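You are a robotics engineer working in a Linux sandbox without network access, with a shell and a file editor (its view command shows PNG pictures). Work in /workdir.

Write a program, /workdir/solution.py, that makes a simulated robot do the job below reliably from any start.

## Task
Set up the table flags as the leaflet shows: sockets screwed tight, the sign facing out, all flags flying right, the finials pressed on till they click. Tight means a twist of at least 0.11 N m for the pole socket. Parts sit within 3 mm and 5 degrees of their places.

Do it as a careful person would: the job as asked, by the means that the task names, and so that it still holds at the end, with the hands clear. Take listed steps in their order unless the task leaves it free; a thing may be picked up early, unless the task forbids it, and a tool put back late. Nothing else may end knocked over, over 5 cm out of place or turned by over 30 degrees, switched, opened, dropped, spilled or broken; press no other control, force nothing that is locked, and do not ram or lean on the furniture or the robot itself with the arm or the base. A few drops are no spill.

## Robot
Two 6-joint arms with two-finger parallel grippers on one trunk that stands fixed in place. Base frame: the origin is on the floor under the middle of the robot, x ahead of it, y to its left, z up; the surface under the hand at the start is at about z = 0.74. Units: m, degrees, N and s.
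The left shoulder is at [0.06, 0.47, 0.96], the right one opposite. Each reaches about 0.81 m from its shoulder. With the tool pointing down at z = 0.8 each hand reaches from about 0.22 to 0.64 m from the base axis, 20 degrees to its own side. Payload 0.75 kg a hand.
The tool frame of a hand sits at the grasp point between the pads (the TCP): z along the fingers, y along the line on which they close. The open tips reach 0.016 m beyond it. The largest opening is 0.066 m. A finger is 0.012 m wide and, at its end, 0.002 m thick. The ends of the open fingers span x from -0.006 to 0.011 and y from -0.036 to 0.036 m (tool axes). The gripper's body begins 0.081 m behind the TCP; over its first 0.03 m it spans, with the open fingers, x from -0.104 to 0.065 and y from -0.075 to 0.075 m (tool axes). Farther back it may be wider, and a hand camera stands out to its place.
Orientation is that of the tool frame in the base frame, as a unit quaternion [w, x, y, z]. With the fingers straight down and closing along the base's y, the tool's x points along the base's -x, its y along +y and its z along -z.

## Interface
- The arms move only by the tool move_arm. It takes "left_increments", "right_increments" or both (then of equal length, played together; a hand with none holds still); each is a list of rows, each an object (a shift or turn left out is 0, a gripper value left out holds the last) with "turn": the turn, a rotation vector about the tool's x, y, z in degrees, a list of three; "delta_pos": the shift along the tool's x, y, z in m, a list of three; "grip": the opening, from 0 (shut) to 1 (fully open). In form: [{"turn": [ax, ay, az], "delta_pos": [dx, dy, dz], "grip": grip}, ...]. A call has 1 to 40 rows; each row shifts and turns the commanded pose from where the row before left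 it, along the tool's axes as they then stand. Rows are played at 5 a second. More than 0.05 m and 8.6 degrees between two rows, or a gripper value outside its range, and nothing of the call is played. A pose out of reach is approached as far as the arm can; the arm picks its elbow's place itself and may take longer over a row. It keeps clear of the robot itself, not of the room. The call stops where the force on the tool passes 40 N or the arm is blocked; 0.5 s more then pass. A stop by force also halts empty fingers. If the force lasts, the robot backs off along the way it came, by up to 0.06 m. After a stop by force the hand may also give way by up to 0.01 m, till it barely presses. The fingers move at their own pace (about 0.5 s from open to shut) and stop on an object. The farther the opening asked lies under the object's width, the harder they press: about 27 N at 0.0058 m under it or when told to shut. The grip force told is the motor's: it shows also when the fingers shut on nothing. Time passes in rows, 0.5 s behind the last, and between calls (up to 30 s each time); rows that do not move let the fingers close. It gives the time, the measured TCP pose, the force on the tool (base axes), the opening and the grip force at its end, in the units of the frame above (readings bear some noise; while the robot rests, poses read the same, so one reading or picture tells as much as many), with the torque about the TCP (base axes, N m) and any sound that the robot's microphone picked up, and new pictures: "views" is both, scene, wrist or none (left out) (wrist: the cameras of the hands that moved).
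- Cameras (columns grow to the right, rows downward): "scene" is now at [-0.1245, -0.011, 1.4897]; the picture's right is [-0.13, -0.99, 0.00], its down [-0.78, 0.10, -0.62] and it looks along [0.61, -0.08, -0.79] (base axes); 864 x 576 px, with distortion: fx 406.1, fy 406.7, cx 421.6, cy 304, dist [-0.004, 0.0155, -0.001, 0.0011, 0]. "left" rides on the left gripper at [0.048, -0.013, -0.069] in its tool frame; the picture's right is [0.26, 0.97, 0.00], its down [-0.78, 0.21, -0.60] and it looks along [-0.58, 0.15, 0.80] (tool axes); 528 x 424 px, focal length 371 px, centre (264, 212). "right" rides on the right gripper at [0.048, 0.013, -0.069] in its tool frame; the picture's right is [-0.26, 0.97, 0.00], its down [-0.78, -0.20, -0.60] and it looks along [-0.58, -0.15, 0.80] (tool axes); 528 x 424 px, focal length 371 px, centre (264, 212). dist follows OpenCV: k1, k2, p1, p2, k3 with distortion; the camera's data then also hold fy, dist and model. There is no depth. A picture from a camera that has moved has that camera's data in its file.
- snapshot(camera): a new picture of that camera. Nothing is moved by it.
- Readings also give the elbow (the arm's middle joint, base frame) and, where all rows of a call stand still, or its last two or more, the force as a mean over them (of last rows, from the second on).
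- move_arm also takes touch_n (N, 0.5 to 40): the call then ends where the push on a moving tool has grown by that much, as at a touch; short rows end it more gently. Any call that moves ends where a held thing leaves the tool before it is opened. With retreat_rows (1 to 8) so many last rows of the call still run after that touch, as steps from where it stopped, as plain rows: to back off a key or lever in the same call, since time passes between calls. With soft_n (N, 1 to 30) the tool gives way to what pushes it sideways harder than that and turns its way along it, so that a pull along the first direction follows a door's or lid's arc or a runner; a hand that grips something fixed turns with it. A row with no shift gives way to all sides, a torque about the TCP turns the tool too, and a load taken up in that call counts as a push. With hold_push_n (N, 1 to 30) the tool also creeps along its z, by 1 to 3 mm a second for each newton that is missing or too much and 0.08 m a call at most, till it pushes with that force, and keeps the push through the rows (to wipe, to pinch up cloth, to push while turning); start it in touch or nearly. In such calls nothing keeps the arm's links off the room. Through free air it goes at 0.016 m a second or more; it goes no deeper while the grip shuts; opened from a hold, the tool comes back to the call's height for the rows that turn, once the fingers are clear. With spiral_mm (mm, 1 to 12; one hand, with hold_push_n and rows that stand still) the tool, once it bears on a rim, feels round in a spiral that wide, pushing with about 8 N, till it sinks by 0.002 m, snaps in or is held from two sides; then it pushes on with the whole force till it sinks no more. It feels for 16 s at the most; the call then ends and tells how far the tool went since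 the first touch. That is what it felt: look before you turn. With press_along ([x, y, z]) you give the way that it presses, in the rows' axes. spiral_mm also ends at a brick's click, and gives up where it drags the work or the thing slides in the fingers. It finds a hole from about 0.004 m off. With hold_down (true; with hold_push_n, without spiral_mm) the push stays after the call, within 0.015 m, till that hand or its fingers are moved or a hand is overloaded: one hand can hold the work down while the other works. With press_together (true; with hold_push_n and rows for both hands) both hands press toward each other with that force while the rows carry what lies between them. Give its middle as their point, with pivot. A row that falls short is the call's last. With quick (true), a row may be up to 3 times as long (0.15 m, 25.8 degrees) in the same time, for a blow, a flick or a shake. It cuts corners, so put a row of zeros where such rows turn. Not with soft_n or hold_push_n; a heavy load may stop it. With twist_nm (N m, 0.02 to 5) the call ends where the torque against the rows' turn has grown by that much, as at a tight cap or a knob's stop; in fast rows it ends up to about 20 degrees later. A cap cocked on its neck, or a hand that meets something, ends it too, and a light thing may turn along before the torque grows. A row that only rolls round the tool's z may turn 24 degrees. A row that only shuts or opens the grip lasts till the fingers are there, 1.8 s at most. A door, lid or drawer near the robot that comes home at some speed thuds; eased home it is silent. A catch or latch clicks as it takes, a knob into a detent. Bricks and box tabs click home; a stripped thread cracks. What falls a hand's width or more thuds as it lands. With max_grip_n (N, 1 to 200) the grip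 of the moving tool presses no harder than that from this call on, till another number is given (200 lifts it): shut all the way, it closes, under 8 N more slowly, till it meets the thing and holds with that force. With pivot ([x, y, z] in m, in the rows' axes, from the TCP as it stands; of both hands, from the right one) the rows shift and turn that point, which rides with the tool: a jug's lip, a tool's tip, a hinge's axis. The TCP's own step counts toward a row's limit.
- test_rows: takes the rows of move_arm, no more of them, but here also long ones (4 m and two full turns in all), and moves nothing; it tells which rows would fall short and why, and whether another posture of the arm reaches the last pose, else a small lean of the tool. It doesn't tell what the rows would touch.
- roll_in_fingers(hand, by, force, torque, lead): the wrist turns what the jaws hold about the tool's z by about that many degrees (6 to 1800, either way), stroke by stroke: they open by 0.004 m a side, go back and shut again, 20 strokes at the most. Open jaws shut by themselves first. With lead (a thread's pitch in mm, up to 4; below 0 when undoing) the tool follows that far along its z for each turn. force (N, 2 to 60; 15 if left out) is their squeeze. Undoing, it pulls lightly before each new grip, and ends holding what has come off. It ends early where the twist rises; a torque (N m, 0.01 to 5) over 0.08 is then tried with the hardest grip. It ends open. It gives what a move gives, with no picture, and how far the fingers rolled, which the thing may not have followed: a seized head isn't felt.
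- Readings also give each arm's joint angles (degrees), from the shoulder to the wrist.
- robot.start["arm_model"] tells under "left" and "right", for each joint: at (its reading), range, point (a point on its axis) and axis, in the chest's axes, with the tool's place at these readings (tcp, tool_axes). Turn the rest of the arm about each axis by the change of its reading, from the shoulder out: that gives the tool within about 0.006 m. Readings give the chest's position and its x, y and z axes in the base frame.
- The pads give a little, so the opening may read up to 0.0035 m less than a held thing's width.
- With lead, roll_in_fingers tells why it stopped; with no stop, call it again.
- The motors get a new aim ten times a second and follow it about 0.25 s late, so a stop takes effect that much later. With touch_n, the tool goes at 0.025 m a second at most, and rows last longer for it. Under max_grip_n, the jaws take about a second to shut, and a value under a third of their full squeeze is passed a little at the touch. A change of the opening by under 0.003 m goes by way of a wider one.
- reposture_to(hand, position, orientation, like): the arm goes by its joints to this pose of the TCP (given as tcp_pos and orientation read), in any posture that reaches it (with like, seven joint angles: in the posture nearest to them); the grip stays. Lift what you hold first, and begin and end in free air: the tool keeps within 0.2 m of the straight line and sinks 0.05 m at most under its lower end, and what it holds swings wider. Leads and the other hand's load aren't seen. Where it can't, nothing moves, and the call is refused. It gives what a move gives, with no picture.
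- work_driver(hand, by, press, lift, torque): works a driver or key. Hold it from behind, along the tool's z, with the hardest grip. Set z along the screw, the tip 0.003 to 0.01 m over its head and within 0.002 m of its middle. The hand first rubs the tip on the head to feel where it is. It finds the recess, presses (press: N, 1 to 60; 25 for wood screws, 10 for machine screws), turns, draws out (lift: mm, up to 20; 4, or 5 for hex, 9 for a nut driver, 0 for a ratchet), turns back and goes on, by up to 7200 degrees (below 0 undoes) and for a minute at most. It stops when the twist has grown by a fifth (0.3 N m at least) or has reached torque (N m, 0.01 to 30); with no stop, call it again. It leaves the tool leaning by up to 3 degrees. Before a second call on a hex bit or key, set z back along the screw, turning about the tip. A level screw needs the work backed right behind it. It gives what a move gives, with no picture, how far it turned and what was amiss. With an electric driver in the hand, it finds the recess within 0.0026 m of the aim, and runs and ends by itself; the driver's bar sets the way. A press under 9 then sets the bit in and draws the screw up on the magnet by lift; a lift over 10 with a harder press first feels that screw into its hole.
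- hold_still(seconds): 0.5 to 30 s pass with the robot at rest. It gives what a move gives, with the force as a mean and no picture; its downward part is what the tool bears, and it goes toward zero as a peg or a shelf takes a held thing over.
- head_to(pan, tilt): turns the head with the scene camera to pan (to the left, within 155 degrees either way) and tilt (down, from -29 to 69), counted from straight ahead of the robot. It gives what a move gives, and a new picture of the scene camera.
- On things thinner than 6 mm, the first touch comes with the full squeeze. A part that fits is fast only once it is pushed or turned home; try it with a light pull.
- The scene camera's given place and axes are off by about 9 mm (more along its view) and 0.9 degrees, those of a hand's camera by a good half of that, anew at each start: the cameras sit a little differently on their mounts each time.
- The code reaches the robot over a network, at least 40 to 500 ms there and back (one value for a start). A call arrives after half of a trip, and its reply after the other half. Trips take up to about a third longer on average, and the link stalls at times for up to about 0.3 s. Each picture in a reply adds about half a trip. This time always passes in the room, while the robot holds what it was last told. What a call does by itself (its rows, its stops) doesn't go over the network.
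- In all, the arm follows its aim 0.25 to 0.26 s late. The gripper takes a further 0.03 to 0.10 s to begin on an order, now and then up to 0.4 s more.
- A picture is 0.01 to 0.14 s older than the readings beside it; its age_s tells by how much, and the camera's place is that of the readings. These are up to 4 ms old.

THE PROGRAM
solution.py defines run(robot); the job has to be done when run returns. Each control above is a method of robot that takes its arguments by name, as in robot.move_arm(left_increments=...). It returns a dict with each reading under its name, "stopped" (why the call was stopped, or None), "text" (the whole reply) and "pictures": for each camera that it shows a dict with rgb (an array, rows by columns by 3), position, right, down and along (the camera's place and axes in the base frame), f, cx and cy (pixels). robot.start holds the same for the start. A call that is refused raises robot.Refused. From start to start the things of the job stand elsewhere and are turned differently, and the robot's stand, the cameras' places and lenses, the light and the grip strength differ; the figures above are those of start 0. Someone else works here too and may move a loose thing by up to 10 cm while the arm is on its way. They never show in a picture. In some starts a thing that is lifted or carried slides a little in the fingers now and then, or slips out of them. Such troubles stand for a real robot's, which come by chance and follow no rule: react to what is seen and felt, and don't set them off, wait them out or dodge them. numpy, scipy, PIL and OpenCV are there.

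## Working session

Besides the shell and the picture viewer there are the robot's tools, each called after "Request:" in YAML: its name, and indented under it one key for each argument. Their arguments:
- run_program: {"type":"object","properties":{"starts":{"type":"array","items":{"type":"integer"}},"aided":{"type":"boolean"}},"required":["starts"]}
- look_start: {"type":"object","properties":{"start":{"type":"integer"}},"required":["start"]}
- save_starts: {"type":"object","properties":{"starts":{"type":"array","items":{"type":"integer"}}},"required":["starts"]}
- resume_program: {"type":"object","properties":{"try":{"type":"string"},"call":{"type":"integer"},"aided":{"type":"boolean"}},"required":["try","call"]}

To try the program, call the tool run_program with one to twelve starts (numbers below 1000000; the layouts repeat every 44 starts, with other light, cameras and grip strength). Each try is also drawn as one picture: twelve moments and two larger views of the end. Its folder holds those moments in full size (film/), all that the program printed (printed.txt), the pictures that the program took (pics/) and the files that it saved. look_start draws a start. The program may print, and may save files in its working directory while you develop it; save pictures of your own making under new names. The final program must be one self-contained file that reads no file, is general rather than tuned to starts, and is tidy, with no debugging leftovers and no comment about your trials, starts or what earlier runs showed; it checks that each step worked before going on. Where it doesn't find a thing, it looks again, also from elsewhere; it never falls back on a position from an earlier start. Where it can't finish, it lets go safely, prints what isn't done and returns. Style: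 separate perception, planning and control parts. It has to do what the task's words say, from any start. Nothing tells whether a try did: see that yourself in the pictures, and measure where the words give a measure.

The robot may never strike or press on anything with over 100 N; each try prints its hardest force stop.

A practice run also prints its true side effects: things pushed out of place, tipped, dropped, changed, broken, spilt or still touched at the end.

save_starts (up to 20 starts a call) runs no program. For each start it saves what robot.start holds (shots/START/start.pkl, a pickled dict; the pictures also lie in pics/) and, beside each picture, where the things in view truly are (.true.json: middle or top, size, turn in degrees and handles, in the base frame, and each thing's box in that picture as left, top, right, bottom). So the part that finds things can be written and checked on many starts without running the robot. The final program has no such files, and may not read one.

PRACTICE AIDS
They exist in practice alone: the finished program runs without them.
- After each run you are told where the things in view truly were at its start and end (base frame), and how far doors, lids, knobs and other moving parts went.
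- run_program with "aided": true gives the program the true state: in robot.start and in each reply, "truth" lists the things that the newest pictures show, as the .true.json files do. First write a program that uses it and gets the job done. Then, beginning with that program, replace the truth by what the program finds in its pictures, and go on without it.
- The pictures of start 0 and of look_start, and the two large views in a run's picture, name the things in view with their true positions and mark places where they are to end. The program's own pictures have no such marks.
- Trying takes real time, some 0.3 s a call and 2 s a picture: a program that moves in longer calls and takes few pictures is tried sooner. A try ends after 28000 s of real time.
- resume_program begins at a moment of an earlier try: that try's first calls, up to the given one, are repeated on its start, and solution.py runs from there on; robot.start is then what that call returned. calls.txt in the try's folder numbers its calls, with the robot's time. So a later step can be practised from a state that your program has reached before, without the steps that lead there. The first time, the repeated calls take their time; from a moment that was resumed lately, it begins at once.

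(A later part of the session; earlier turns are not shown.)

```bash
cd /workdir && cat dev/p5_skills.py
```

```text
# ---- taking and passing parts ----

LEAST_SUPPORT = {'socket': 0.55, 'finial': 0.55, 'pole': 0.35, 'flag': 0.35, 'sign': 0.35}


def calibrate(hand):
    """Learns anew how an arm bends, from pictures of the plinth."""
    hand.other.go_home()
    hand.calibration, supports = Calibration(hand.linkage, hand.calibration.base), []
    for tool in calibration_poses(hand):
        hand.travel(tool, FULL_OPENING)
        supports.append(hand.look(afresh=True).fit.support)
    hand.go_home()
    if sum(supports) < 3 * (0.77 - 0.08 * hand.whim):
        raise Setback(f'the {hand.side} hand does not find its bearings')


def look_at(hands, spot, slope):
    """Has the hand that can do it best take a picture of a spot: (hand, view)."""
    options = [(*viewpoint(hand.space(FULL_OPENING, ignore=[hand.other]), hand.mount, spot, slope), hand)
               for hand in hands]
    _, tool, hand = min(options, key=lambda option: option[0])
    if tool is None:
        raise Setback('no hand can get a close look')
    hand.other.go_home()
    hand.travel(tool, FULL_OPENING)
    return hand, hand.look()


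def close_on(hand, part, tool, doubt):
    """Goes to a tool pose on a part, following the part with the camera, and shuts the fingers on it."""
    on_part, where = inverse(part.pose) @ tool, part.pose
    middle = pose(carry(on_part, PAD))
    hand.travel(backed(tool), OPENING[part.kind])
    for distance, share in ((0.018, 1.0), (0.0, 0.1)):
        fit = hand.find(hand.look(), part.kind, where, seen_from(middle, doubt * share))
        if not fit.good or fit.support < LEAST_SUPPORT[part.kind]:
            raise Lost(f'the {part.kind} is not where it was')
        where = part.pose = fit.pose
        hand.slide(backed(where @ on_part, distance))
    hand.settle(where @ on_part)
    hand.grip(0)
    log('    opening', mm(hand.opening), hand.reply[hand.side + '_finger_force'])  #dev
    if abs(hand.opening + 0.0014 - (0.002 if on_cloth(part.kind, inverse(on_part)) else WIDTH[part.kind])) > 0.0022:
        raise Lost(f'the fingers missed the {part.kind}')
    hand.load, hand.load_width, hand.in_hand = part, hand.opening, centred(part.kind, inverse(hand.tool) @ where)


def take(hand, part, hold, giver=None):
    """Grips a part as planned, and lifts it or has the giver let go of it."""
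    space = hand.space(OPENING[part.kind], ignore=[part] if giver else [part, hand.other])
    tool = visit(space, part.kind, part.pose, 0.0 if giver else part.rise, hold.in_hand, -LENIENCE)[1]
    if tool is None:
        raise Setback(f'the {hand.side} hand cannot reach the {part.kind}')
    if giver:
        close_on(hand, part, tool, spread(3.5, 2.0))
        let_go(giver)
    else:
        hand.other.go_home()
        close_on(hand, part, tool, resting_doubt(part.pose, 4, 2, 1.5, 0.4 if part.upright else 3))
        hand.slide(shifted(hand.tool, part.rise * UP), step=0.006)
    if not hand.look().load_fit.good and hand.load_width < 0.002:
        hand.load = None
        raise Lost(f'the {part.kind} did not come along')


def let_go(hand):
    """Opens the fingers and draws them back, as far as the arm allows."""
    hand.load = None
    hand.grip(hand.load_width + 0.022)
    with suppress(Setback):
        hand.slide(backed(hand.tool))


def hover(hand, where, rise):
    """Brings the load to rise above a pose. Gives the tool's pose for the load at that pose."""
    kind = hand.load.kind
    for _ in range(3):
        in_hand = hand.in_hand
        _, tool, raised = visit(hand.space(OPENING[kind], ignore=[hand.other]), kind, where, rise, in_hand, -LENIENCE)
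        if tool is None:
            raise Setback(f'the {hand.side} hand cannot bring the {kind} to its place')
        hand.other.go_home()
        hand.travel(raised)
        hand.look()
        if angle_between(in_hand[:3, 2], hand.in_hand[:3, 2]) < 4 * DEG:
            break
    return tool


def aligned(hand, where):
    """The tool's pose that has the load at this pose; all but the sign keep their own heading."""
    held = hand.held
    if hand.load.kind != 'sign':
        where = pose(where[:3, 3], turn_between(held[:3, 2], where[:3, 2]) @ held[:3, :3])
    return where @ inverse(hand.in_hand)


def sink(hand, mouth, depth, force):
    """Lowers the load into a mouth till it stops under a push of force, or snaps in. Gives how deep it went."""
    foot, push = hand.in_hand[:3, 3], 0.0
    level, up = aligned(hand, mouth), mouth[:3, 2] if mouth[2, 2] > 0.9 else UP
    for _ in range(40):
        reached = mouth[2, 3] - hand.held[2, 3]
        stride = 0.002 if push else np.clip(depth - reached - 0.002, 0.003, 0.025 if reached > 0.005 else 0.003)
        hand.nudge(shifted(level, -(reached + stride) * up), foot, push, free=reached + stride < -0.002)
        gained = mouth[2, 3] - hand.held[2, 3] - reached
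        log('      sink', push, mm(hand.held[:3, 3] - mouth[:3, 3]), hand.force)  #dev
        if gained < 0.0008 and push >= force or reached + gained > depth + 0.005 or hand.heard_snap:
            break
        if gained < 0.0008 or gained > 0.002:
            push = np.clip(push + (force / 2 if gained < 0.0008 else -force / 2), 0, force)
    reached = mouth[2, 3] - hand.held[2, 3]
    hand.follow([hand.q], free=False)
    return reached


def set_down(hand, station):
    """Puts the load on the board and lets go of it."""
    part, hand.heard_snap = hand.load, False
    hover(hand, station, 0.015)
    hand.settle(aligned(hand, shifted(station, 0.006 * UP)), hand.in_hand[:3, 3])
    sink(hand, station, 0.004, 1.0)
    part.pose = pose(np.r_[hand.held[:2, 3], station[2, 3]], station[:3, :3])
    let_go(hand)


def lay_down(hand):
    """Leaves the load on a free spot of the board."""
    part = hand.load
    space = hand.space(OPENING[part.kind], ignore=[hand.other])
    spots = [pose([x, y, BOARD_Z]) for x, y in product((-0.12, -0.06, -0.02), np.arange(-0.2, 0.31, 0.05))]
    spots = [spot for spot in spots if cdist(Part(part.kind, spot).beads()[:, :3], space.obstacles[:, :3]).min() > 0.03]
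    if spots:
        set_down(hand, min(spots, key=lambda spot: visit(space, part.kind, spot, 0.015, hand.in_hand)[0]))


def hand_over(giver, station, next_holds):
    """Passes the load to the other hand in the air, in the easiest of the given holds."""
    part, taker = giver.load, giver.other
    hover(giver, station, 0.0)
    space = taking_space(taker, part, [giver.spheres(), giver.spheres(backed(giver.tool))])
    hold = best_grasp(space, part.kind, next_holds, part.pose, 0.0)[1]
    if hold is None:
        raise Setback(f'the {taker.side} hand cannot take the {part.kind} over')
    take(taker, part, hold, giver)


def fetch(hands, part, seat, rise):
    """Gets a part into a hand that can bring it to its seat, and gives that hand."""
    for _ in range(7):
        way = plan_carry(hands, part, seat, rise)
        if way.hand is None:
            raise Setback(f'neither hand can bring the {part.kind} to its place')
        log('plan', part.kind, '%.1f' % way.cost, way.hand.side, way.station is not None and mm(way.station[:3, 3]))  #dev
        if way.hand.load is not part:
            take(way.hand, part, way.hold)
        elif way.station is None:
            return way.hand
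        elif part.kind in SET_DOWN:
            set_down(way.hand, way.station)
        else:
            hand_over(way.hand, way.station, way.next_holds)
    raise Setback(f'the {part.kind} could not be passed on')


# ---- fitting one part into another ----

@dataclass
class Joint:
    """How deep a part goes over or into its bearer, how hard it is pushed, and how well it must be aimed."""
    depth: float
    force: float
    tolerance: float
    angle: float = 1.5 * DEG

    @property
    def rise(self):
        return self.depth + 0.014

    def is_home(self, reached):
        """A part that sinks too deep has gone down beside its bearer."""
        return 0.9 * self.depth - 0.0022 < reached < self.depth + min(0.0045, 0.35 * self.depth)


JOINTS = {'socket': Joint(0.007, 2, 0.0010), 'sign': Joint(0.007, 3, 0.0010, 0.6 * DEG),
          'pole': Joint(0.027, 3, 0.0007), 'flag': Joint(HEIGHT['mast'], 3, 0.0007), 'finial': Joint(0.0074, 5, 0.0007)}
BEARER_DOUBT = {'socket': spread(np.array([1.5, 1.5, 0.5]), 0.5), 'pole': spread(np.array([1.5, 1.5, 0.7]), 0.9),
                'mast': spread(np.array([2, 2, 0.7]), np.array([1, 1, 2.5]))}


def mouth_of(kind, where):
    top = carry(where, HEIGHT[kind] * UP)
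    return pose(top, where[:3, :3] if kind == 'slot' else turn_between(UP, where[:3, 2]))


class Aim:
    """Where a hand must take its load's foot to meet the top of a bearer, as pictures of both have shown it."""

    def __init__(self, hand, bearer):
        self.hand, self.bearer, self.watcher = hand, bearer, None
        self.pose, self.doubt = mouth_of(bearer.kind, bearer.pose), spread(2.5, 0.8)
        self.ray, self.depth_doubt = np.array([1.0, 0, 0]), 0.001

    @property
    def miss(self):
        """The load's pose as seen from the mouth."""
        return to_twist(inverse(self.pose) @ self.hand.held)

    def post_watcher(self, tools):
        """Brings the other hand's camera to the side, clear of this hand at the given poses."""
        hand, other = self.hand, self.hand.other
        space = other.space(FULL_OPENING, also=[hand.spheres(tool) for tool in tools])
        sight = self.bearer.top - carry(hand.tool, hand.mount[:3, 3])
        slope, width = (18 * DEG, 0.0) if self.bearer.kind in BEARER_DOUBT else (32 * DEG, 0.15)
        tool = viewpoint(space, other.mount, self.bearer.top, slope, width, across=sight)[1]
        if tool is not None:
            other.travel(tool, FULL_OPENING)
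            self.watcher, self.ray = other, unit(self.bearer.top - carry(tool, other.mount[:3, 3]))

    def find_bearer(self, hand, view):
        """The bearer in a picture. What belongs to the plinth is as well known as the hand's place."""
        kind, where = self.bearer.kind, self.bearer.pose
        if kind in BEARER_DOUBT:
            return hand.find(view, kind, where, BEARER_DOUBT[kind])
        return replace(view.fit, pose=where, covariance=seen_from(inverse(where) @ hand.tool, view.doubt))

    def take_in(self, load, bearer, blur=np.zeros(3)):
        """Takes in one picture's fits of the load and the bearer, with more doubt along blur. True if they served."""
        if not (load.good and bearer.good):
            return False
        believed = self.hand.held
        seen = self.pose @ inverse(mouth_of(self.bearer.kind, bearer.pose)) @ load.pose
        frame = inverse(pose(load.pose[:3, 3]))
        noise = (seen_from(frame @ load.pose, load.covariance) + seen_from(frame @ bearer.pose, bearer.covariance)
                 + spread(0.15, 0.2))
        noise[:3, :3] += np.outer(blur, blur)
        keyed = self.bearer.kind == 'slot'
        swing = to_twist(believed @ inverse(seen))[3:] if keyed else np.cross(seen[:3, 2], believed[:3, 2])
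        gain = self.doubt @ np.linalg.inv(self.doubt + noise)
        step = gain @ np.r_[believed[:3, 3] - seen[:3, 3], swing]
        self.pose = pose(self.pose[:3, 3] + step[:3], turn(step[3:] * [1, 1, keyed]) @ self.pose[:3, :3])
        self.doubt = self.doubt - gain @ self.doubt
        log('    aim step', mm(step[:3]), dg(step[3:]), 'miss', mm(self.miss[:3]), dg(self.miss[3:]), 'sd', mm(np.sqrt(np.diag(self.doubt))[:3]))  #dev
        return True

    def glance(self, jolt=0.0):
        """Looks with the holding hand's camera. After a touch the load may have shifted by jolt, in mm and degrees."""
        hand, before = self.hand, self.hand.held
        view = hand.look()
        self.pose = hand.held @ inverse(before) @ self.pose
        shift, swing = gap(before, hand.held)
        self.doubt = self.doubt + spread(0.6 + jolt + shift / MM, 0.3 + jolt + swing / DEG)
        if self.take_in(replace(view.load_fit, pose=hand.held), self.find_bearer(hand, view)):
            self.depth_doubt = 0.006
        return view

    def glance_round_load(self):
        """Where the load hides the bearer from its own hand's camera, the hand steps aside for a look."""
        hand, view = self.hand, self.glance(jolt=0.5)
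        start = shifted(hand.tool, (self.pose[2, 3] + 0.010 - hand.held[2, 3]) * UP)
        aside = side_step(hand.space(loaded=True), view, hand.mount, start, self.bearer)
        if aside is not None:
            log('    side step', mm(aside[:3, 3] - start[:3, 3]))  #dev
            hand.slide(start)
            hand.slide(aside)
            self.glance(jolt=1.0)
            hand.slide(start)

    def observe(self, jolt=0.0):
        """Looks with both cameras."""
        hand, watcher = self.hand, self.watcher
        self.glance(jolt)
        if watcher:
            view = watcher.look()
            bearer = self.find_bearer(watcher, view.behind(hand.load.solids()))
            guess = mouth_of(self.bearer.kind, bearer.pose) @ inverse(self.pose) @ hand.held
            load = watcher.find(view, hand.load.kind, guess, spread(2.0 + jolt / 2, 1.0 + jolt))
            self.take_in(load, bearer, self.depth_doubt * self.ray)

    def line_up(self, joint, offset):
        """Brings the load just over a pose that is given from the mouth, till the pictures show it there."""
        hand = self.hand
        for count in range(5):
            height = 0.003 if count or hand.held[2, 3] < (self.pose @ offset)[2, 3] + 0.009 else 0.007
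            goal = aligned(hand, shifted(self.pose @ offset, height * UP))
            hand.settle(goal, hand.in_hand[:3, 3], 0.8 * joint.tolerance, joint.angle, rounds=6)
            self.observe()
            skew = gap(hand.tool, aligned(hand, self.pose @ offset))[1]
            miss = (hand.held - self.pose @ offset)[:3, 3]
            if np.hypot(*miss[:2]) < joint.tolerance and skew < 1.5 * joint.angle and miss[2] < 0.006:
                return


def withdraw(hand, height):
    hand.slide(shifted(hand.tool, max(height, 0.002) * UP), step=0.006, free=False)


def plug(aim, joint, offset):
    """One try to put a round part on, aimed a little aside. True if it went all the way."""
    hand = aim.hand
    aim.line_up(joint, pose(offset))
    reached = sink(hand, aim.pose @ pose(offset), joint.depth, joint.force)
    log('    depth', mm(reached))  #dev
    if hand.heard_snap if hand.load.kind == 'finial' else joint.is_home(reached):
        return True
    withdraw(hand, max(reached, 0) + 0.004)
    return False


SIGN_TILT, SIGN_INSET, SIGN_DIP = 4 * DEG, 0.004, 0.0045
SIGN_PROBES = np.array([-0.4, -1.1, 0.3, -1.8, 1.0, -0.4, -2.5, 1.7]) * MM


def tilted_sign(end, tilt, corner):
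    """The sign's pose from the slot's mouth, with the lower corner of one end so far from its place."""
    pivot = np.array([0, end * 0.06, 0])
    return pose(pivot + corner, turn([-end * tilt, 0, 0])) @ pose(-pivot)


def highest_corner(offset):
    """The height of the sign's higher foot corner, from a twist of its pose."""
    return offset[2] + 0.06 * abs(offset[3])


def slot_in(aim, joint, offset):
    """One try to put the sign in: a corner first, then along to the slot's end, then level. True if it is in."""
    hand = aim.hand
    end = np.sign(hand.tool[1, 0] - 0.5 * hand.tool[1, 2])

    def corner():
        return carry(hand.in_hand, [0, end * 0.06, 0])

    def corner_from_mouth():
        return carry(inverse(aim.pose) @ hand.tool, corner())

    def over(aside, inset, height, tilt=SIGN_TILT):
        return aligned(hand, aim.pose @ tilted_sign(end, tilt, [aside, -end * inset, height]))

    aim.line_up(joint, tilted_sign(end, SIGN_TILT, [0, -end * SIGN_INSET, 0]))
    for aside in SIGN_PROBES + offset[0] / 3:
        hand.settle(over(aside, SIGN_INSET, 0.0025), corner(), 0.0004, joint.angle, rounds=3)
        for depth in (0.0005, 0.003, SIGN_DIP):
            hand.nudge(over(aside, SIGN_INSET, -depth), corner(), free=False, exact=depth < 0.001)
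        aim.observe(jolt=0.7)
        log('    probe', mm(aside), mm(corner_from_mouth()), plinth(hand.robot))  #dev
        if corner_from_mouth()[2] < -0.002:
            break
        withdraw(hand, 0.003)
    else:
        return False
    aside = corner_from_mouth()[0]
    for beyond in (0.003, 0.005):
        for height, share in ((-SIGN_DIP, 1), (-0.006, 0.6), (-0.007, 0.3), (-0.0075, 0)):
            hand.nudge(over(aside, -beyond, height, share * SIGN_TILT), corner(), free=False, exact=False)
        sink(hand, aim.pose @ pose([aside, end * 0.001, 0]), joint.depth, joint.force)
        aim.observe(jolt=2.0)
        if abs(aim.miss[0]) < 0.0024 and highest_corner(aim.miss) < -0.0025:
            return True
        if corner_from_mouth()[2] > -0.002:
            break
    withdraw(hand, 0.012)
    return False


# Along and across the watching camera's line of sight.
SEARCH_OFFSETS = np.array([(0, 0, 0), (0, 0, 0), (1.3, 0, 0), (-1.3, 0, 0), (2.6, 0, 0), (-2.6, 0, 0), (0, 1.1, 0),
                           (0, -1.1, 0)]) * MM


def mate(hand, bearer, seat):
    """Puts the load over or into its bearer, and keeps hold of it. Gives the hand that has the best view of it."""
    kind, hand.heard_snap = hand.load.kind, False
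    joint = JOINTS[kind]
    seated = hover(hand, seat, joint.rise)
    aim = Aim(hand, bearer)
    aim.post_watcher([seated, backed(seated)])
    offsets = SEARCH_OFFSETS @ turn_z(np.arctan2(aim.ray[1], aim.ray[0])).T
    try:
        for count, offset in enumerate(offsets):
            if kind in ('pole', 'flag') and count < 2:
                aim.glance_round_load()
            aim.observe(jolt=0.5)
            if (slot_in if kind == 'sign' else plug)(aim, joint, offset):
                return aim.watcher if aim.watcher and kind == 'sign' else hand
        raise Setback(f'the {kind} does not go onto the {bearer.kind}')
    except Setback:
        if hand.load:
            withdraw(hand, aim.pose[2, 3] + 0.014 - hand.held[2, 3])
        raise


def swing_flag(hand):
    """Turns the held flag or finial round its pole till the flag flies to the right."""
    for _ in range(3):
        error = yaw_of(hand.held)
        if abs(error) < 1.0 * DEG:
            return
        count = int(abs(error) / (4 * DEG)) + 1
        flags = [hand.held @ pose(rotation=turn_z(-error * k / count)) for k in range(1, count + 1)]
        hand.follow(hand.postures([flag @ inverse(hand.in_hand) for flag in flags]), free=False)
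        hand.look()


# ---- screwing ----

THREAD_TURN, THREAD_LENGTH = 1090 * DEG, 0.003
SNUG_TWIST, TIGHT_TWIST = 0.10, 0.15


class Screwing:
    """Turns a socket down its stud: in long strokes by its neck, then in short ones by its knurled base."""

    def __init__(self, socket, stud):
        self.socket, self.stud, self.turned, self.arc, self.hold = socket, stud, 0.0, None, None

    def tool_at(self, heading):
        self.socket.pose = pose(self.stud + max(0, 1 - self.turned / THREAD_TURN) * THREAD_LENGTH * UP)
        return pose(self.socket.foot, turn_z(heading)) @ inverse(self.hold.in_hand)

    def heading(self):
        return self.arc.outward + yaw_of(pose(rotation=turn_z(-self.arc.outward)) @ self.arc.hand.tool)

    def sweep(self, goal, step, **options):
        hand, start = self.arc.hand, self.heading()
        headings = np.linspace(start, goal, int(abs(goal - start) / step) + 2)[1:]
        return hand.follow(hand.postures([self.tool_at(heading) for heading in headings]), **options)

    def stroke(self, centre, half, step, twist):
        """One grip and turn. True if the twist rose to the given limit."""
        hand = self.arc.hand
        centre = np.clip(centre, self.arc.low + half, self.arc.high - half)
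        self.sweep(centre + half, 7.5 * DEG)
        hand.settle(self.tool_at(centre + half), tolerance=0.0007)
        start = self.heading()
        hand.grip(0)
        width = hand.opening
        if not 0.014 < width < 0.030:
            raise Setback('the fingers missed the socket')
        stopped = not self.sweep(centre - half, step, twist_nm=twist, free=False)
        self.turned += start - self.heading()
        log('stroke', dg([start - self.arc.outward, self.heading() - self.arc.outward]), 'total', dg(self.turned), twist, stopped, mm(width), mm((self.tool_at(self.heading()) - hand.tool)[:3, 3]), hand.reply[hand.side + '_ft_torque'][2], peek(hand, self.stud))  #dev
        hand.grip(width + 0.011)
        return stopped

    def approach(self, hold, heading, distances):
        hand, self.hold = self.arc.hand, hold
        for distance in distances:
            hand.look()
            hand.slide(backed(self.tool_at(heading), distance))

    def tighten(self, hands):
        """Screws till the twist has reached its limit in several strokes."""
        arc = self.arc = max((widest_arc(hand, self.socket) for hand in hands), key=lambda arc: arc.merit)
        if arc.hand is None:
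            raise Setback('neither hand can turn the socket')
        hand, short = arc.hand, min(16 * DEG, (arc.high - arc.low) / 2)
        middle, self.hold = np.clip(arc.outward, arc.low + short, arc.high - short), neck_grasp(arc.lean)
        log('arc', hand.side, dg([arc.low - arc.outward, arc.high - arc.outward]), arc.lean)  #dev
        hand.other.go_home()
        hand.travel(backed(self.tool_at(middle)), 0.030)
        self.approach(neck_grasp(arc.lean), middle, (0.018, 0.0))
        while self.turned < THREAD_TURN - 70 * DEG:
            half = min(arc.high - arc.low, THREAD_TURN - 50 * DEG - self.turned) / 2
            if self.stroke(middle, half, 6 * DEG, SNUG_TWIST) and self.turned > 0.85 * THREAD_TURN:
                break
        self.sweep(middle, 7.5 * DEG)
        hand.grip(0.040)
        self.approach(base_grasp(arc.lean), middle, (0.008, 0.0))
        stops = 0
        for _ in range(14):
            stops += self.stroke(middle, short, 2 * DEG, TIGHT_TWIST) and self.turned > THREAD_TURN - 30 * DEG
            if stops >= 3 and self.turned > THREAD_TURN + 30 * DEG or stops >= 5:
                break
        hand.slide(backed(hand.tool))
        for each in hands:
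            each.calibration.loosen()
        hand.look()
        if stops < 2:
            raise Setback('the socket does not get tight')
```

```bash
cd /workdir && cat dev/p4_control.py
```

```text
# ======================================================================================
# Control
# ======================================================================================

# ---- moving an arm ----

TRIM_RATE = np.array([0.3, 0.3, 0.3, 0.2, 0.2, 0.2])


class Setback(Exception):
    """A step did not work out; the job may try it again."""


class Lost(Setback):
    """A part is not where it was thought to be, and has to be found anew."""


class Servo:
    """Moves one soft arm by joint angles, allowing for the weight and friction that hold each joint back."""

    def __init__(self, robot, side):
        self.robot, self.side, self.linkage = robot, side, Linkage(side)
        self.read(robot.start)
        self.command, self.command_known = self.q, False
        self.drift, self.trim = np.zeros(6), np.zeros((2, 6))
        self.heard_snap = False

    def read(self, reply):
        self.reply = reply
        w, x, y, z = reply[self.side + '_orientation']
        self.told = pose(reply[self.side + '_tcp_pos'], Rotation.from_quat([x, y, z, w]).as_matrix())
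        angles = np.delete(reply[self.side + '_joint angles'], 2) * DEG
        miss = self.told[:3, 3] - self.linkage.tool(angles)[:3, 3]
        self.q = angles + np.linalg.lstsq(self.linkage.jacobian(angles)[:3], miss, rcond=0.05)[0]
        self.opening = reply[self.side + '_opening']
        self.force = np.array(reply[self.side + '_ft_force'])

    def lead(self, q, way):
        """How far each joint's aim must lie from its reading for it to turn this way, or to rest."""
        levers = self.linkage.levers(q)
        slack = JOINT_SLACK + JOINT_LOADED_SLACK * np.abs(levers)
        return -JOINT_SAG * levers + way * slack + np.select([way < 0, way > 0], self.trim, self.trim.mean(0))

    def rows_to(self, aims):
        """The rows that take the command through these joint aims."""
        rows, last = [], self.linkage.tool(self.command)
        for aim in map(self.linkage.tool, aims):
            shift, swing = gap(last, aim)
            for now in between(last, aim, int(max(shift / 0.048, swing / (8.4 * DEG))) + 1):
                step = to_twist(inverse(last) @ now)
                rows.append({'delta_pos': step[:3].tolist(), 'turn': (step[3:] / DEG).tolist()})
                last = now
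        return rows

    def take_in(self, reply):
        before = self.q
        self.read(reply)
        self.drift = np.clip(self.drift + (self.q - before) / (0.4 * DEG), -1, 1)
        self.heard_snap |= bool(re.search(r'heard:.*(snap|click)', reply['text']))
        if re.search('now the measured one|out of reach', reply['text']):
            self.command, self.command_known = self.q, False

    def play(self, aims=(), opening=None, **options):
        """Sets the opening, if one is given, then goes through the aims. False if a twist limit ended it."""
        rows = [] if opening is None else [{'grip': float(np.clip(opening / FULL_OPENING, 0, 1))}]
        rows = rows + self.rows_to(aims) or [{}]
        self.command = aims[-1] if len(aims) else self.command
        for first in range(0, len(rows), 40):
            try:
                reply = self.robot.move_arm(**{self.side + '_increments': rows[first:first + 40]}, **options)
            except self.robot.Refused as refusal:
                self.command, self.command_known = self.q, False
                raise Setback(f'the {self.side} arm refused a move: {refusal}') from refusal
            self.take_in(reply)
            stopped = self.reply['stopped']
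            if stopped and 'torque grew' in self.reply['text']:
                return False
            if stopped or 'out of reach' in self.reply['text']:
                raise Setback(f'the {self.side} arm was stopped: {stopped or "out of reach"}')
        return True

    def anchor(self):
        """Rows count from the commanded pose, which is not told; this sets it outright."""
        aim = self.command if self.command_known else self.q + self.lead(self.q, np.zeros(6))
        tool = self.linkage.tool(aim)
        with suppress(self.robot.Refused):
            self.take_in(self.robot.reposture_to(
                hand=self.side, position=tool[:3, 3].tolist(), like=np.insert(aim / DEG, 2, 0).tolist(),
                orientation=np.roll(Rotation.from_matrix(tool[:3, :3]).as_quat(), 1).tolist()))
            self.command, self.command_known = aim, True

    def follow(self, path, bend=0.0, free=True, exact=False, **options):
        """Goes through joint readings. bend is what a push takes; in free air the friction is learned.

        The motors ignore the last millimetre of a move; an exact one ends in a small roll that wakes them.
        """
        if not self.command_known:
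            self.anchor()
        aims, last, way = [], self.q, np.zeros(6)
        for q in path:
            way = np.where(np.abs(q - last) > 0.01 * DEG, np.sign(q - last), way)
            aims.append(q + self.lead(q, way) + bend)
            last = q
        if exact:
            aims.insert(-1, aims[-1] + np.array([0, 0, 0, 0, 0, -1.2 * DEG * (way[5] or 1)]))
        if not self.play(aims, **options):
            return False
        if free:
            short = np.clip(last - self.q, -0.4 * DEG, 0.4 * DEG) * (way != 0) * TRIM_RATE
            self.trim = np.clip(0.98 * self.trim + short * np.where([way < 0, way > 0], 1.0, 0.5), -DEG, DEG)
        return True


class Hand(Servo):
    """One arm with its gripper and camera. It takes and gives true poses."""

    def __init__(self, robot, side, base, parts):
        super().__init__(robot, side)
        self.calibration, self.parts = Calibration(self.linkage, base), parts
        self.mount = inverse(self.told) @ View(robot.start['pictures'][side]).told
        self.home = base @ pose([0.30, -0.40 * self.linkage.sign, 1.08], grip_axes(0.3 * self.linkage.sign, 0))
        self.other, self.load, self.in_hand, self.load_width, self.whim = None, None, None, 0.0, 0.0

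    @property
    def tool(self):
        return self.calibration.true_tool(self.q, self.drift)

    @property
    def held(self):
        return self.tool @ self.in_hand

    def take_in(self, reply):
        super().take_in(reply)
        if self.load and ('left the tool' in (reply['stopped'] or '') or self.opening < 0.6 * self.load_width - 0.0006):
            part, self.load, self.command, self.command_known = self.load, None, self.q, False
            raise Lost(f'the {part.kind} slipped out of the {self.side} hand')
        if self.load:
            self.load.pose = self.held

    def spheres(self, tool=None):
        """The room that this arm takes, now or with the tool at a pose; the robot wants a margin round its links."""
        q = self.q if tool is None else self.calibration.joints(tool)
        spheres = Space(self.calibration, hand_beads(self.opening), None).spheres(q)
        spheres[spheres[:, 3] > 0.03, 3] += 0.018
        return spheres

    def space(self, opening=None, ignore=(), loaded=False, also=()):
        """The free space for this hand, bare or with its load."""
        moving = hand_beads(self.opening if opening is None else opening)
        if loaded and self.load:
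            moving = np.r_[moving, carry_beads(self.in_hand, BEADS[self.load.kind])]
        obstacles = [part.beads() for part in self.parts if part is not self.load and part not in ignore]
        if self.other not in ignore:
            obstacles.append(self.other.spheres())
        return Space(self.calibration, moving, np.concatenate([FIXED_BEADS, *obstacles, *also]), self.whim)

    # ---- moving ----

    def postures(self, tools):
        """Joint readings for a run of tool poses."""
        path, drift, last = [], self.drift, self.q
        for tool in tools:
            q = self.calibration.joints(tool, drift)
            if q is None or np.abs(q - last).max() > 40 * DEG:
                raise Setback(f'the {self.side} arm cannot follow a straight way')
            drift = np.clip(drift + (q - last) / (0.4 * DEG), -1, 1)
            path.append(q)
            last = q
        return path

    def slide(self, goal, step=0.012, **options):
        """Moves the tool on a straight line."""
        shift, swing = gap(self.tool, goal)
        count = int(max(shift / step, swing / (6 * DEG))) + 1
        return self.follow(self.postures(between(self.tool, goal, count)), **options)

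    def nudge(self, goal, point, push=0.0, exact=True, **options):
        """One small move that puts a point of the tool over its place, and may push it down.

        The big joints stick and land coarsely, so small errors are left to the wrist.
        """
        tool, effect = self.tool, self.linkage.jacobian(self.q, point)
        error = np.r_[carry(goal, point) - carry(tool, point), to_twist(goal @ inverse(tool))[3:]]
        care = 1 / np.array([0.25 * MM, 0.25 * MM, 1.5 * MM, 0.7 * DEG, 0.7 * DEG, 0.7 * DEG])
        used = np.ones(6, bool)
        for _ in range(2):
            rows = effect * used * care[:, None]
            step = np.linalg.solve(rows.T @ rows + np.eye(6) / (4 * DEG) ** 2, rows.T @ (error * care))
            used = np.abs(step) >= np.array([0.15, 0.18, 0.22, 0, 0, 0]) * DEG
        count = int(np.linalg.norm(error[:3]) / 0.004) + 1
        path = list(np.linspace(self.q, self.q + step, count + 1)[1:])
        return self.follow(path, bend=-push * effect[2] / JOINT_STIFFNESS, exact=exact, **options)

    def settle(self, goal, point=PAD, tolerance=0.001, angle=1.5 * DEG, rounds=4):
        """Corrects the tool's pose till a point that rides with it is over its place."""
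        for _ in range(rounds):
            miss = carry(goal, point) - carry(self.tool, point)
            if np.hypot(*miss[:2]) < tolerance and abs(miss[2]) < 0.002 and gap(self.tool, goal)[1] < angle:
                return
            self.nudge(goal, point)

    def travel(self, goal, opening=None):
        """Goes round whatever is in the way to a pose in free air."""
        space = self.space(max(self.opening, opening or 0), loaded=True)
        target = space.posture(goal)
        way = None if target is None else space.route(self.q, target) or space.route(self.q, target, margin=0.006)
        if way is None:
            raise Setback(f'the {self.side} hand has no free way')
        for q in way:
            self.follow(space.steps(self.q, q, 0.03, 7.5 * DEG), opening=opening)
            opening = None
        self.anchor()

    def go_home(self):
        if gap(self.tool, self.home)[0] > 0.03:
            self.travel(self.home)

    def grip(self, opening, force=200):
        self.play(opening=opening, max_grip_n=force)

    # ---- looking ----

    def finger_solids(self):
        return fingers(self.opening) + fingers(self.opening, KNUCKLE)

    def picture(self):
        """A picture from the hand at rest, with the fingers of both hands as its covers."""
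        self.play(views='wrist')
        view = View(self.reply['pictures'][self.side])
        view.pose = self.tool @ self.mount
        view.covers = ([solid.at(inverse(self.mount)) for solid in self.finger_solids()]
                       + [solid.at(inverse(view.pose) @ self.other.tool) for solid in self.other.finger_solids()])
        return view

    def find_mount(self):
        """Measures the camera's place on the hand from the fingers in its pictures."""
        sights = []
        for opening in (0.046, FULL_OPENING):
            self.grip(opening)
            view = self.picture()
            view.covers = []
            sights.insert(0, Sight(view, [[finger] for finger in fingers(self.opening)], inverse(self.mount)))
        fit = fit_pose(sights, np.eye(4), seen_from(self.mount, spread(np.array([3.5, 3.5, 6]), 0.35)), tries=6)
        if fit.support > 0.45:
            self.mount = inverse(fit.pose) @ self.mount
        return fit

    def landmarks(self, with_board):
        groups = [PLINTH, SLOT_RIM] + [part.solids() for part in self.parts if part.fitted and part.kind == 'socket']
        groups += [[STUD[0].at(pose(stud))] for stud in STUDS
                   if not any(np.linalg.norm(part.foot - stud) < 0.03 for part in self.parts)]
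        return groups + ([BOARD] + [[solid] for solid in WOODWORK] if with_board else [])

    def find_load(self, view):
        """How the load sits in the fingers; where it fits badly, it may have slid or swung in them.

        A flat thing is seen edge on, which tells no more than the pads do.
        """
        kind = self.load.kind
        guess = centred(kind, self.in_hand)
        sight, pads = sight_of(view, kind, guess, inverse(self.mount)), inverse(guess) @ pose(PAD)
        if held_flat(kind, guess):
            doubt = seen_from(pads, spread(np.array([4, 0.3, 4]), np.array([0.4, 4, 0.4])))
            return replace(fit_pose([sight], guess, doubt), pose=guess, covariance=doubt)
        fit = fit_pose([sight], guess, seen_from(pads, spread(np.array([2, 0.8, 2]), np.array([1.5, 3, 1.5]))))
        if fit.support < 0.6:
            wide = seen_from(pads, spread(np.array([5, 0.8, 5]), np.array([2, 9, 2])))
            fit = max(fit, fit_pose([sight], guess, wide, tries=6), key=lambda fit: fit.score)
        return fit

    def find_plinth(self, view, tool, afresh):
        """Fits the board's frame as seen from the tool. Afresh, the long edges may match far along themselves."""
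        raised = [part for part in self.parts if part.foot[2] > PLINTH_Z - 0.005 and part is not self.load]
        screens = [solid for part in raised if not (part.fitted and part.kind == 'socket') for solid in part.solids()]
        sights = [Sight(view.behind(screens), self.landmarks(with_board=afresh), inverse(self.mount))]
        slides = [(0, y, 0) for y in np.arange(-0.06, 0.061, 0.004) if afresh]
        return fit_pose(sights, inverse(tool), seen_from(tool, view.doubt), slides=slides)

    def look(self, afresh=False):
        """Takes a picture, and measures in it how the load sits and where the hand is by the plinth."""
        view = self.picture()
        if self.load:
            view.load_fit = self.find_load(view)
            if view.load_fit.good:
                self.in_hand = view.load_fit.pose
            view.covers += [solid.at(inverse(self.mount) @ self.in_hand) for solid in SHAPES[self.load.kind]]
        tool, view.doubt = self.calibration.predict(self.q, self.drift)
        view.fit = self.find_plinth(view, tool, afresh)
        if view.fit.support > 0.45 and view.fit.points > 40:
            before, view.doubt = view.doubt, seen_from(inverse(tool), view.fit.covariance)
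            self.calibration.correct(to_twist(inverse(tool) @ inverse(view.fit.pose)), before, view.doubt)
        view.pose = self.tool @ self.mount
        if self.load:
            self.load.pose = self.held
        return view

    def find(self, view, kind, guess, doubt):
        """Fits a part near a guessed pose in one of this hand's pictures."""
        doubt = doubt + seen_from(inverse(guess) @ self.tool, view.doubt)
        view = view.behind([solid for part in self.parts for solid in part.solids()
                            if part.fitted and np.linalg.norm((part.foot - guess[:3, 3])[:2]) > 0.03])
        return fit_pose([sight_of(view, kind, guess, inverse(view.pose))], guess, doubt)
```

```bash
cd /workdir && sed -n 108,190p runs/037_start904/calls.txt | awk '{printf "%s %s %s; ", $1,$2,$4} END{print ""}'; cat dev/devtools.py dev/xbase.py dev/xall.py; cat mont.py
```

```text
108 181.9 move_arm; 109 182.8 move_arm; 110 188.6 move_arm; 111 189.6 reposture_to; 112 191.5 move_arm; 113 192.5 reposture_to; 114 193.5 move_arm; 115 195.1 move_arm; 116 196.1 move_arm; 117 197.4 move_arm; 118 201.0 move_arm; 119 202.2 move_arm; 120 215.3 move_arm; 121 216.5 move_arm; 122 222.9 move_arm; 123 224.2 move_arm; 124 225.3 move_arm; 125 234.9 move_arm; 126 236.1 move_arm; 127 242.6 move_arm; 128 243.8 move_arm; 129 244.9 move_arm; 130 246.1 move_arm; 131 247.3 move_arm; 132 254.9 move_arm; 133 256.1 move_arm; 134 262.7 move_arm; 135 263.8 move_arm; 136 265.0 move_arm; 137 266.1 move_arm; 138 273.9 move_arm; 139 275.1 move_arm; 140 281.5 move_arm; 141 282.7 move_arm; 142 284.0 move_arm; 143 285.2 move_arm; 144 296.4 move_arm; 145 297.8 move_arm; 146 302.0 move_arm; 147 303.3 move_arm; 148 304.6 move_arm; 149 305.7 move_arm; 150 306.9 move_arm; 151 308.1 move_arm; 152 310.3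 move_arm; 153 311.4 move_arm; 154 312.9 move_arm; 155 314.1 move_arm; 156 315.0 move_arm; 157 316.3 move_arm; 158 317.3 move_arm; 159 318.5 move_arm; 160 319.9 move_arm; 161 321.0 move_arm; 162 322.1 move_arm; 163 323.3 move_arm; 164 324.6 move_arm; 165 325.8 move_arm; 166 332.1 move_arm; 167 333.6 move_arm; 168 335.5 move_arm; 169 336.7 move_arm; 170 337.8 move_arm; 171 343.0 move_arm; 172 344.1 move_arm; 173 345.1 reposture_to; 174 346.5 move_arm; 175 347.7 move_arm; 176 348.9 move_arm; 177 350.3 move_arm; 178 351.5 move_arm; 179 352.4 reposture_to; 180 353.4 move_arm; 181 354.6 move_arm; 182 355.7 move_arm; 183 356.9 move_arm; 184 358.1 move_arm; 185 359.5 move_arm; 186 360.9 move_arm; 187 361.8 reposture_to; 188 362.8 move_arm; 189 364.1 move_arm; 190 365.5 move_arm; 


# ---------------- development only ----------------
import os, pickle, time
np.set_printoptions(precision=4, suppress=True, linewidth=200)
_LOGF = None
def log(*a):
    global _LOGF
    if _LOGF is None: _LOGF = open('dev.txt', 'w')
    print(*a, file=_LOGF, flush=True)
def mm(v): return (np.asarray(v) * 1000).round(1)
def dg(v): return (np.asarray(v) / DEG).round(1)
_N = [0]
_TIMES = open('times.txt', 'w')
def show(view, items=(), name=''):
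    im = cv2.resize(view.rgb, None, fx=2, fy=2, interpolation=cv2.INTER_CUBIC)
    for groups, M, col in items:
        for g in groups:
            for _, pts, _ in view.outline(g, M, 4):
                for u in view.pixels(pts): cv2.circle(im, (int(u[0] * 2 + 1), int(u[1] * 2 + 1)), 1, col, -1)
    _N[0] += 1
    os.makedirs('dbg', exist_ok=True)
    if view.size[0] < 600: im = im[::-1, ::-1].copy()
    cv2.putText(im, f'{_N[0]} {name}', (10, 30), 0, 1, (255, 255, 0), 2)
    cv2.imwrite(f'dbg/{_N[0]:03d}_{name}.jpg', im[..., ::-1], [cv2.IMWRITE_JPEG_QUALITY, 88])
def extra(r):
    return ' | '.join(l for l in r['text'].split('\n') if l and not l.startswith(('time_s', 'left_', 'right_', 'chest', 'head pan', 'left joints allow', 'right joints allow', 'pictures')))
class Spy:
    def __init__(self, robot): self._r = robot; self.calls = 0; self.last = robot.start; self.B = None
    def __getattr__(self, n):
        f = getattr(self._r, n)
        if not callable(f) or isinstance(f, type): return f
        def g(**k):
            t0 = time.time(); r = f(**k); self.calls += 1; print(self.calls, n, '%.2f' % (time.time() - t0), '%.1f' % (r.get('time_s', 0) - self.last.get('time_s', 0)), len(r.get('pictures') or {}), '%.1f' % time.process_time(), file=_TIMES, flush=True); self.last = r if 'time_s' in r else self.last
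            if 'truth' in r and r.get('pictures'): self.truth = r['truth']
            e = extra(r)
            if e: log(f'   [call {self.calls} t={r.get("time_s")}] {e[:300]}')
            return r
        return g
NAMES = {'pole socket': 'socket', 'ball finial': 'finial', 'flag pole': 'pole', 'welcome sign': 'sign', 'teal flag': 'flag', 'orange flag': 'flag', 'purple flag': 'flag'}
def truth_near(spy, kind, p):
    c = [t for t in getattr(spy, 'truth', []) if NAMES.get(t['name']) == kind]
    if not c: return None
    t = min(c, key=lambda t: np.linalg.norm(np.array(t['centre']) - spy.B - p))
    return "%s %d %d" % (mm(np.array(t["centre"]) - spy.B).astype(int), t["yaw"], t["tilt"])
def checkpoint(name, robot, *things):
    hands = [t for t in things if isinstance(t, Hand)]
    keep = [(h.robot, h.reply) for h in hands]
    for h in hands: h.robot = h.reply = None
    import copyreg, io
    class P(pickle.Pickler):
        def persistent_id(self, o): return o.__name__ if isinstance(o, type) and o.__name__ in globals() and o.__module__ == Hand.__module__ else None
    with open(f'ck_{name}.pkl', 'wb') as f: P(f).dump((robot.calls, robot.B, things))
    for h, k in zip(hands, keep): h.robot, h.reply = k
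    log('CHECKPOINT', name, 'call', robot.calls)
def restore(path, robot):
    class U(pickle.Unpickler):
        def persistent_load(self, n): return globals()[n]
    calls, B, things = U(open('/workdir/runs/' + path, 'rb')).load()
    robot = Spy(robot); robot.calls = calls; robot.B = B
    for h in things:
        if isinstance(h, Hand): h.robot = robot; h.read(robot.start)
    return (robot,) + tuple(things)
SAVE = False
RECORD = False
_fit_pose = fit_pose
def fit_pose(sights, guess, covariance, tries=3, slides=()):
    f = _fit_pose(sights, guess, covariance, tries, slides)
    if RECORD and sights[0].view.size[0] < 600 and len(sights) == 1 and tries > 2:
        v = sights[0].view; flat = lambda s: (s.points, s.tone)
        _FITS.append(dict(call=_SPY[0].calls, focal=v.focal, centre=v.centre, covers=[flat(c) for c in v.covers], groups=[[flat(s) for s in g] for g in sights[0].groups], to_camera=sights[0].to_camera, guess=guess, cov=covariance, pose=f.pose, support=f.support, n=_N[0], truth=getattr(_SPY[0], 'truth', None), B=_SPY[0].B))
        pickle.dump(_FITS.pop(), _FITF); _FITF.flush()
    return f
_FITS = []; _FITF = open('fits.pkl', 'wb'); _SPY = [None]
_look = Hand.look
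def look(h, afresh=False):
    t0 = h.tool; v = _look(h, afresh); e = to_twist(inverse(t0) @ h.tool)
    s = f'{h.side[0]} look {_N[0] + 1} c{h.robot.calls} sup {v.fit.support:.2f}/{v.fit.points} inn {mm(e[:3])} {dg(np.linalg.norm(e[3:]))}'
    items = [(h.landmarks(afresh), inverse(v.pose), (255, 0, 0))]
    cov = v.covers
    if h.load:
        f = v.load_fit; c = centre(h.load)
        s += f' held {f.support:.2f}/{f.points} pad {mm(carry(inverse(h.in_hand), PAD))} c {mm(c)} tilt {dg(angle_between(h.load.axis, UP))} T {truth_near(h.robot, h.load.kind, c)}'
        v.covers = cov[:8]
        items.append(([SHAPES[h.load.kind]], inverse(h.mount) @ h.in_hand, (0, 255, 0)))
    log(s); show(v, items, h.load.kind if h.load else ''); v.covers = cov; v.items = items
    return v
Hand.look = look
_find = Hand.find
def overlay(h, v, kind, f):
    if SAVE: pickle.dump(dict(rgb=v.rgb, focal=v.focal, centre=v.centre, pose=v.pose, covers=[c.points for c in v.covers], kind=kind, fit=f.pose), open(f'dbg/{_N[0]:03d}_{kind}.pkl', 'wb'))
    _N[0] -= 1; cov = v.covers; v.covers = cov[:8]
    v.items.append(([SHAPES[kind]], inverse(v.pose) @ f.pose, (0, 255, 255)))
    show(v, v.items, h.load.kind if h and h.load else ''); v.covers = cov
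def find(h, v, kind, guess, doubt):
    f = _find(h, v, kind, guess, doubt); p = Part(kind, f.pose); c = centre(p)
    log(f'    find {kind} {f.support:.2f}/{f.points} moved {mm(f.pose[:3, 3] - guess[:3, 3])} c {mm(c)} tilt {dg(angle_between(p.axis, UP))} T {truth_near(h.robot, kind.replace("mast", "flag"), c)}')
    overlay(h, v, kind, f)
    return f
Hand.find = find
_mount = Hand.find_mount
def find_mount(h):
    f = _mount(h); log(h.side, 'mount %.2f' % f.support, mm(f.pose[:3, 3])); return f
Hand.find_mount = find_mount
def centre(p): return carry(p.pose, [0, -0.0525 if p.kind in ('flag', 'mast') else 0, HEIGHT[p.kind.replace('mast', 'flag')] / 2])
def plinth(robot):
    t = [t for t in getattr(robot, 'truth', []) if t['name'] == 'flag plinth']
    return t and (mm(t[0]['centre'] - robot.B)[:2], t[0]['yaw'])
def peek(h, stud):
    if not PEEK: return ''
    h.robot.snapshot(camera=h.side); return truth_near(h.robot, 'socket', stud), plinth(h.robot)
PEEK = False
def log_stock(job, view):
    out = []
    for p in job.parts:
        if p.fitted: continue
        c = centre(p); t = [t for t in getattr(job.robot, 'truth', []) if NAMES.get(t['name']) == p.kind]
        e = min([np.linalg.norm((t['centre'] - job.robot.B - c)[:2]) for t in t], default=-.001)
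        out.append('%s%s%.0f' % (p.kind[:2], '' if p.upright else 'L', e * 1000))
    log('stock', ' '.join(out), 'plinth', plinth(job.robot))
    show(view, [([p.solids() for p in job.parts], inverse(view.pose), (0, 255, 255))], 'scene')
def log_identify(job, view, part, f):
    p = Part(part.kind, f.pose); c = centre(p)
    log(f'    identify {p.kind} {f.support:.2f}/{f.points} c {mm(c)} tilt {dg(angle_between(p.axis, UP))} T {truth_near(job.robot, p.kind, c)}')
    overlay(None, view, p.kind, f)
def spy(robot):
    robot = _SPY[0] = Spy(robot); T = robot.start.get('truth'); robot.B = np.zeros(3)
    if T: robot.B = np.array([t for t in T if t['name'] == 'flag board'][0]['centre']) * [1, 1, 0]
    return robot
class _P(pickle.Pickler):
    def persistent_id(self, o):
        if isinstance(o, Spy): return 'ROBOT'
        if isinstance(o, dict) and 'text' in o and 'stopped' in o: return 'REPLY'
        return o.__name__ if isinstance(o, type) and o.__name__ in globals() and o.__module__ == Hand.__module__ else None
def save_job(job, k):
    with open(f'ck_{k}_{job.robot.calls}.pkl', 'wb') as f: _P(f).dump((job.robot.calls, job.robot.B, k, job))
def load_job(path, robot):
    robot = _SPY[0] = Spy(robot)
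    class U(pickle.Unpickler):
        def persistent_load(self, n): return robot if n == 'ROBOT' else robot.start if n == 'REPLY' else globals()[n]
    robot.calls, robot.B, k, job = U(open('/workdir/runs/' + path, 'rb')).load()
    return job, k
def do_steps(job, which):
    steps = list(job.steps())
    for k in which:
        if k: save_job(job, k)
        if not job.attempt(*steps[k]): print('FAILED', steps[k][0]); break
    job.finish(); log('END', job.robot.calls, job.robot.last['time_s'])
_PLAYF = open('plays.pkl', 'wb')
_play = Servo.play
def play(h, aims=(), opening=None, **o):
    q0, c0 = h.q, h.command
    try: return _play(h, aims, opening, **o)
    finally:
        pickle.dump(dict(call=h.robot.calls, side=h.side, q0=q0, c0=c0, aims=np.array(aims), q=h.q, force=h.force, torque=np.array(h.reply[h.side + '_ft_torque']), trim=h.trim, stopped=h.reply['stopped'], tag=TAG[0], want=getattr(h, 'want', None), load=bool(getattr(h, 'load', None))), _PLAYF); _PLAYF.flush(); h.want = None
Servo.play = play
_follow = Servo.follow
def follow(h, path, bend=0.0, free=True, exact=False, **o):
    h.want = (path[-1], bend, free, exact); return _follow(h, path, bend, free, exact, **o)
Servo.follow = follow
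TAG = ['']
RECORD = True
PEEK = True
def run(robot):
    job = Job(spy(robot))
    do_steps(job, range(len(list(job.steps()))))
import sys
from PIL import Image
def mont(files,out,cols=2,scale=1.0,rot=False):
    ims=[Image.open(f).convert('RGB') if isinstance(f,str) else f for f in files]
    if rot: ims=[i.rotate(180) for i in ims]
    ims=[i.resize((int(i.width*scale),int(i.height*scale)),Image.LANCZOS) for i in ims]
    w=max(i.width for i in ims);h=max(i.height for i in ims)
    M=Image.new('RGB',(w*cols,h*((len(ims)+cols-1)//cols)))
    for k,i in enumerate(ims): M.paste(i,(k%cols*w,k//cols*h))
    M.save(out)
if __name__=='__main__':
    mont(sys.argv[5:],sys.argv[1],int(sys.argv[2]),float(sys.argv[3]),sys.argv[4]=='1')
```

```bash
cd /workdir && P=runs/037_start904/pics && python3 mont.py v/a.png 3 0.8 1 $P/133_right.png $P/139_right.png $P/141_right.png $P/189_right.png $P/191_right.png $P/236_right.png $P/238_right.png $P/243_right.png $P/257_right.png && for n in 141 189 191 236; do cat $P/${n}_right.json | tr -d '\n ' | cut -c1-400; echo; done; head -5 runs/037_start904/calls.txt
```

```text
{"position":[0.5199,-0.1898,0.8967],"right":[-0.3593,0.9325,-0.0368],"down":[0.755,0.3136,0.5759],"along":[0.5486,0.1791,-0.8167],"f":371.0,"cx":264.0,"cy":212.0,"age_s":0.124}

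{"position":[0.5179,-0.1911,0.8735],"right":[-0.365,0.9303,-0.0387],"down":[0.7593,0.3214,0.5658],"along":[0.5387,0.1772,-0.8236],"f":371.0,"cx":264.0,"cy":212.0,"age_s":0.135}

{"position":[0.5161,-0.192,0.8628],"right":[-0.3624,0.9313,-0.0378],"down":[0.7618,0.3193,0.5638],"along":[0.5371,0.1755,-0.825],"f":371.0,"cx":264.0,"cy":212.0,"age_s":0.128}

{"position":[0.5209,-0.1895,0.917],"right":[-0.355,0.9341,-0.0366],"down":[0.7619,0.3117,0.5677],"along":[0.5417,0.1736,-0.8224],"f":371.0,"cx":264.0,"cy":212.0,"age_s":0.126}

1 1.2 s head_to
2 2.6 s reposture_to
3 3.6 s move_arm
4 4.5 s reposture_to
5 5.9 s move_arm
```

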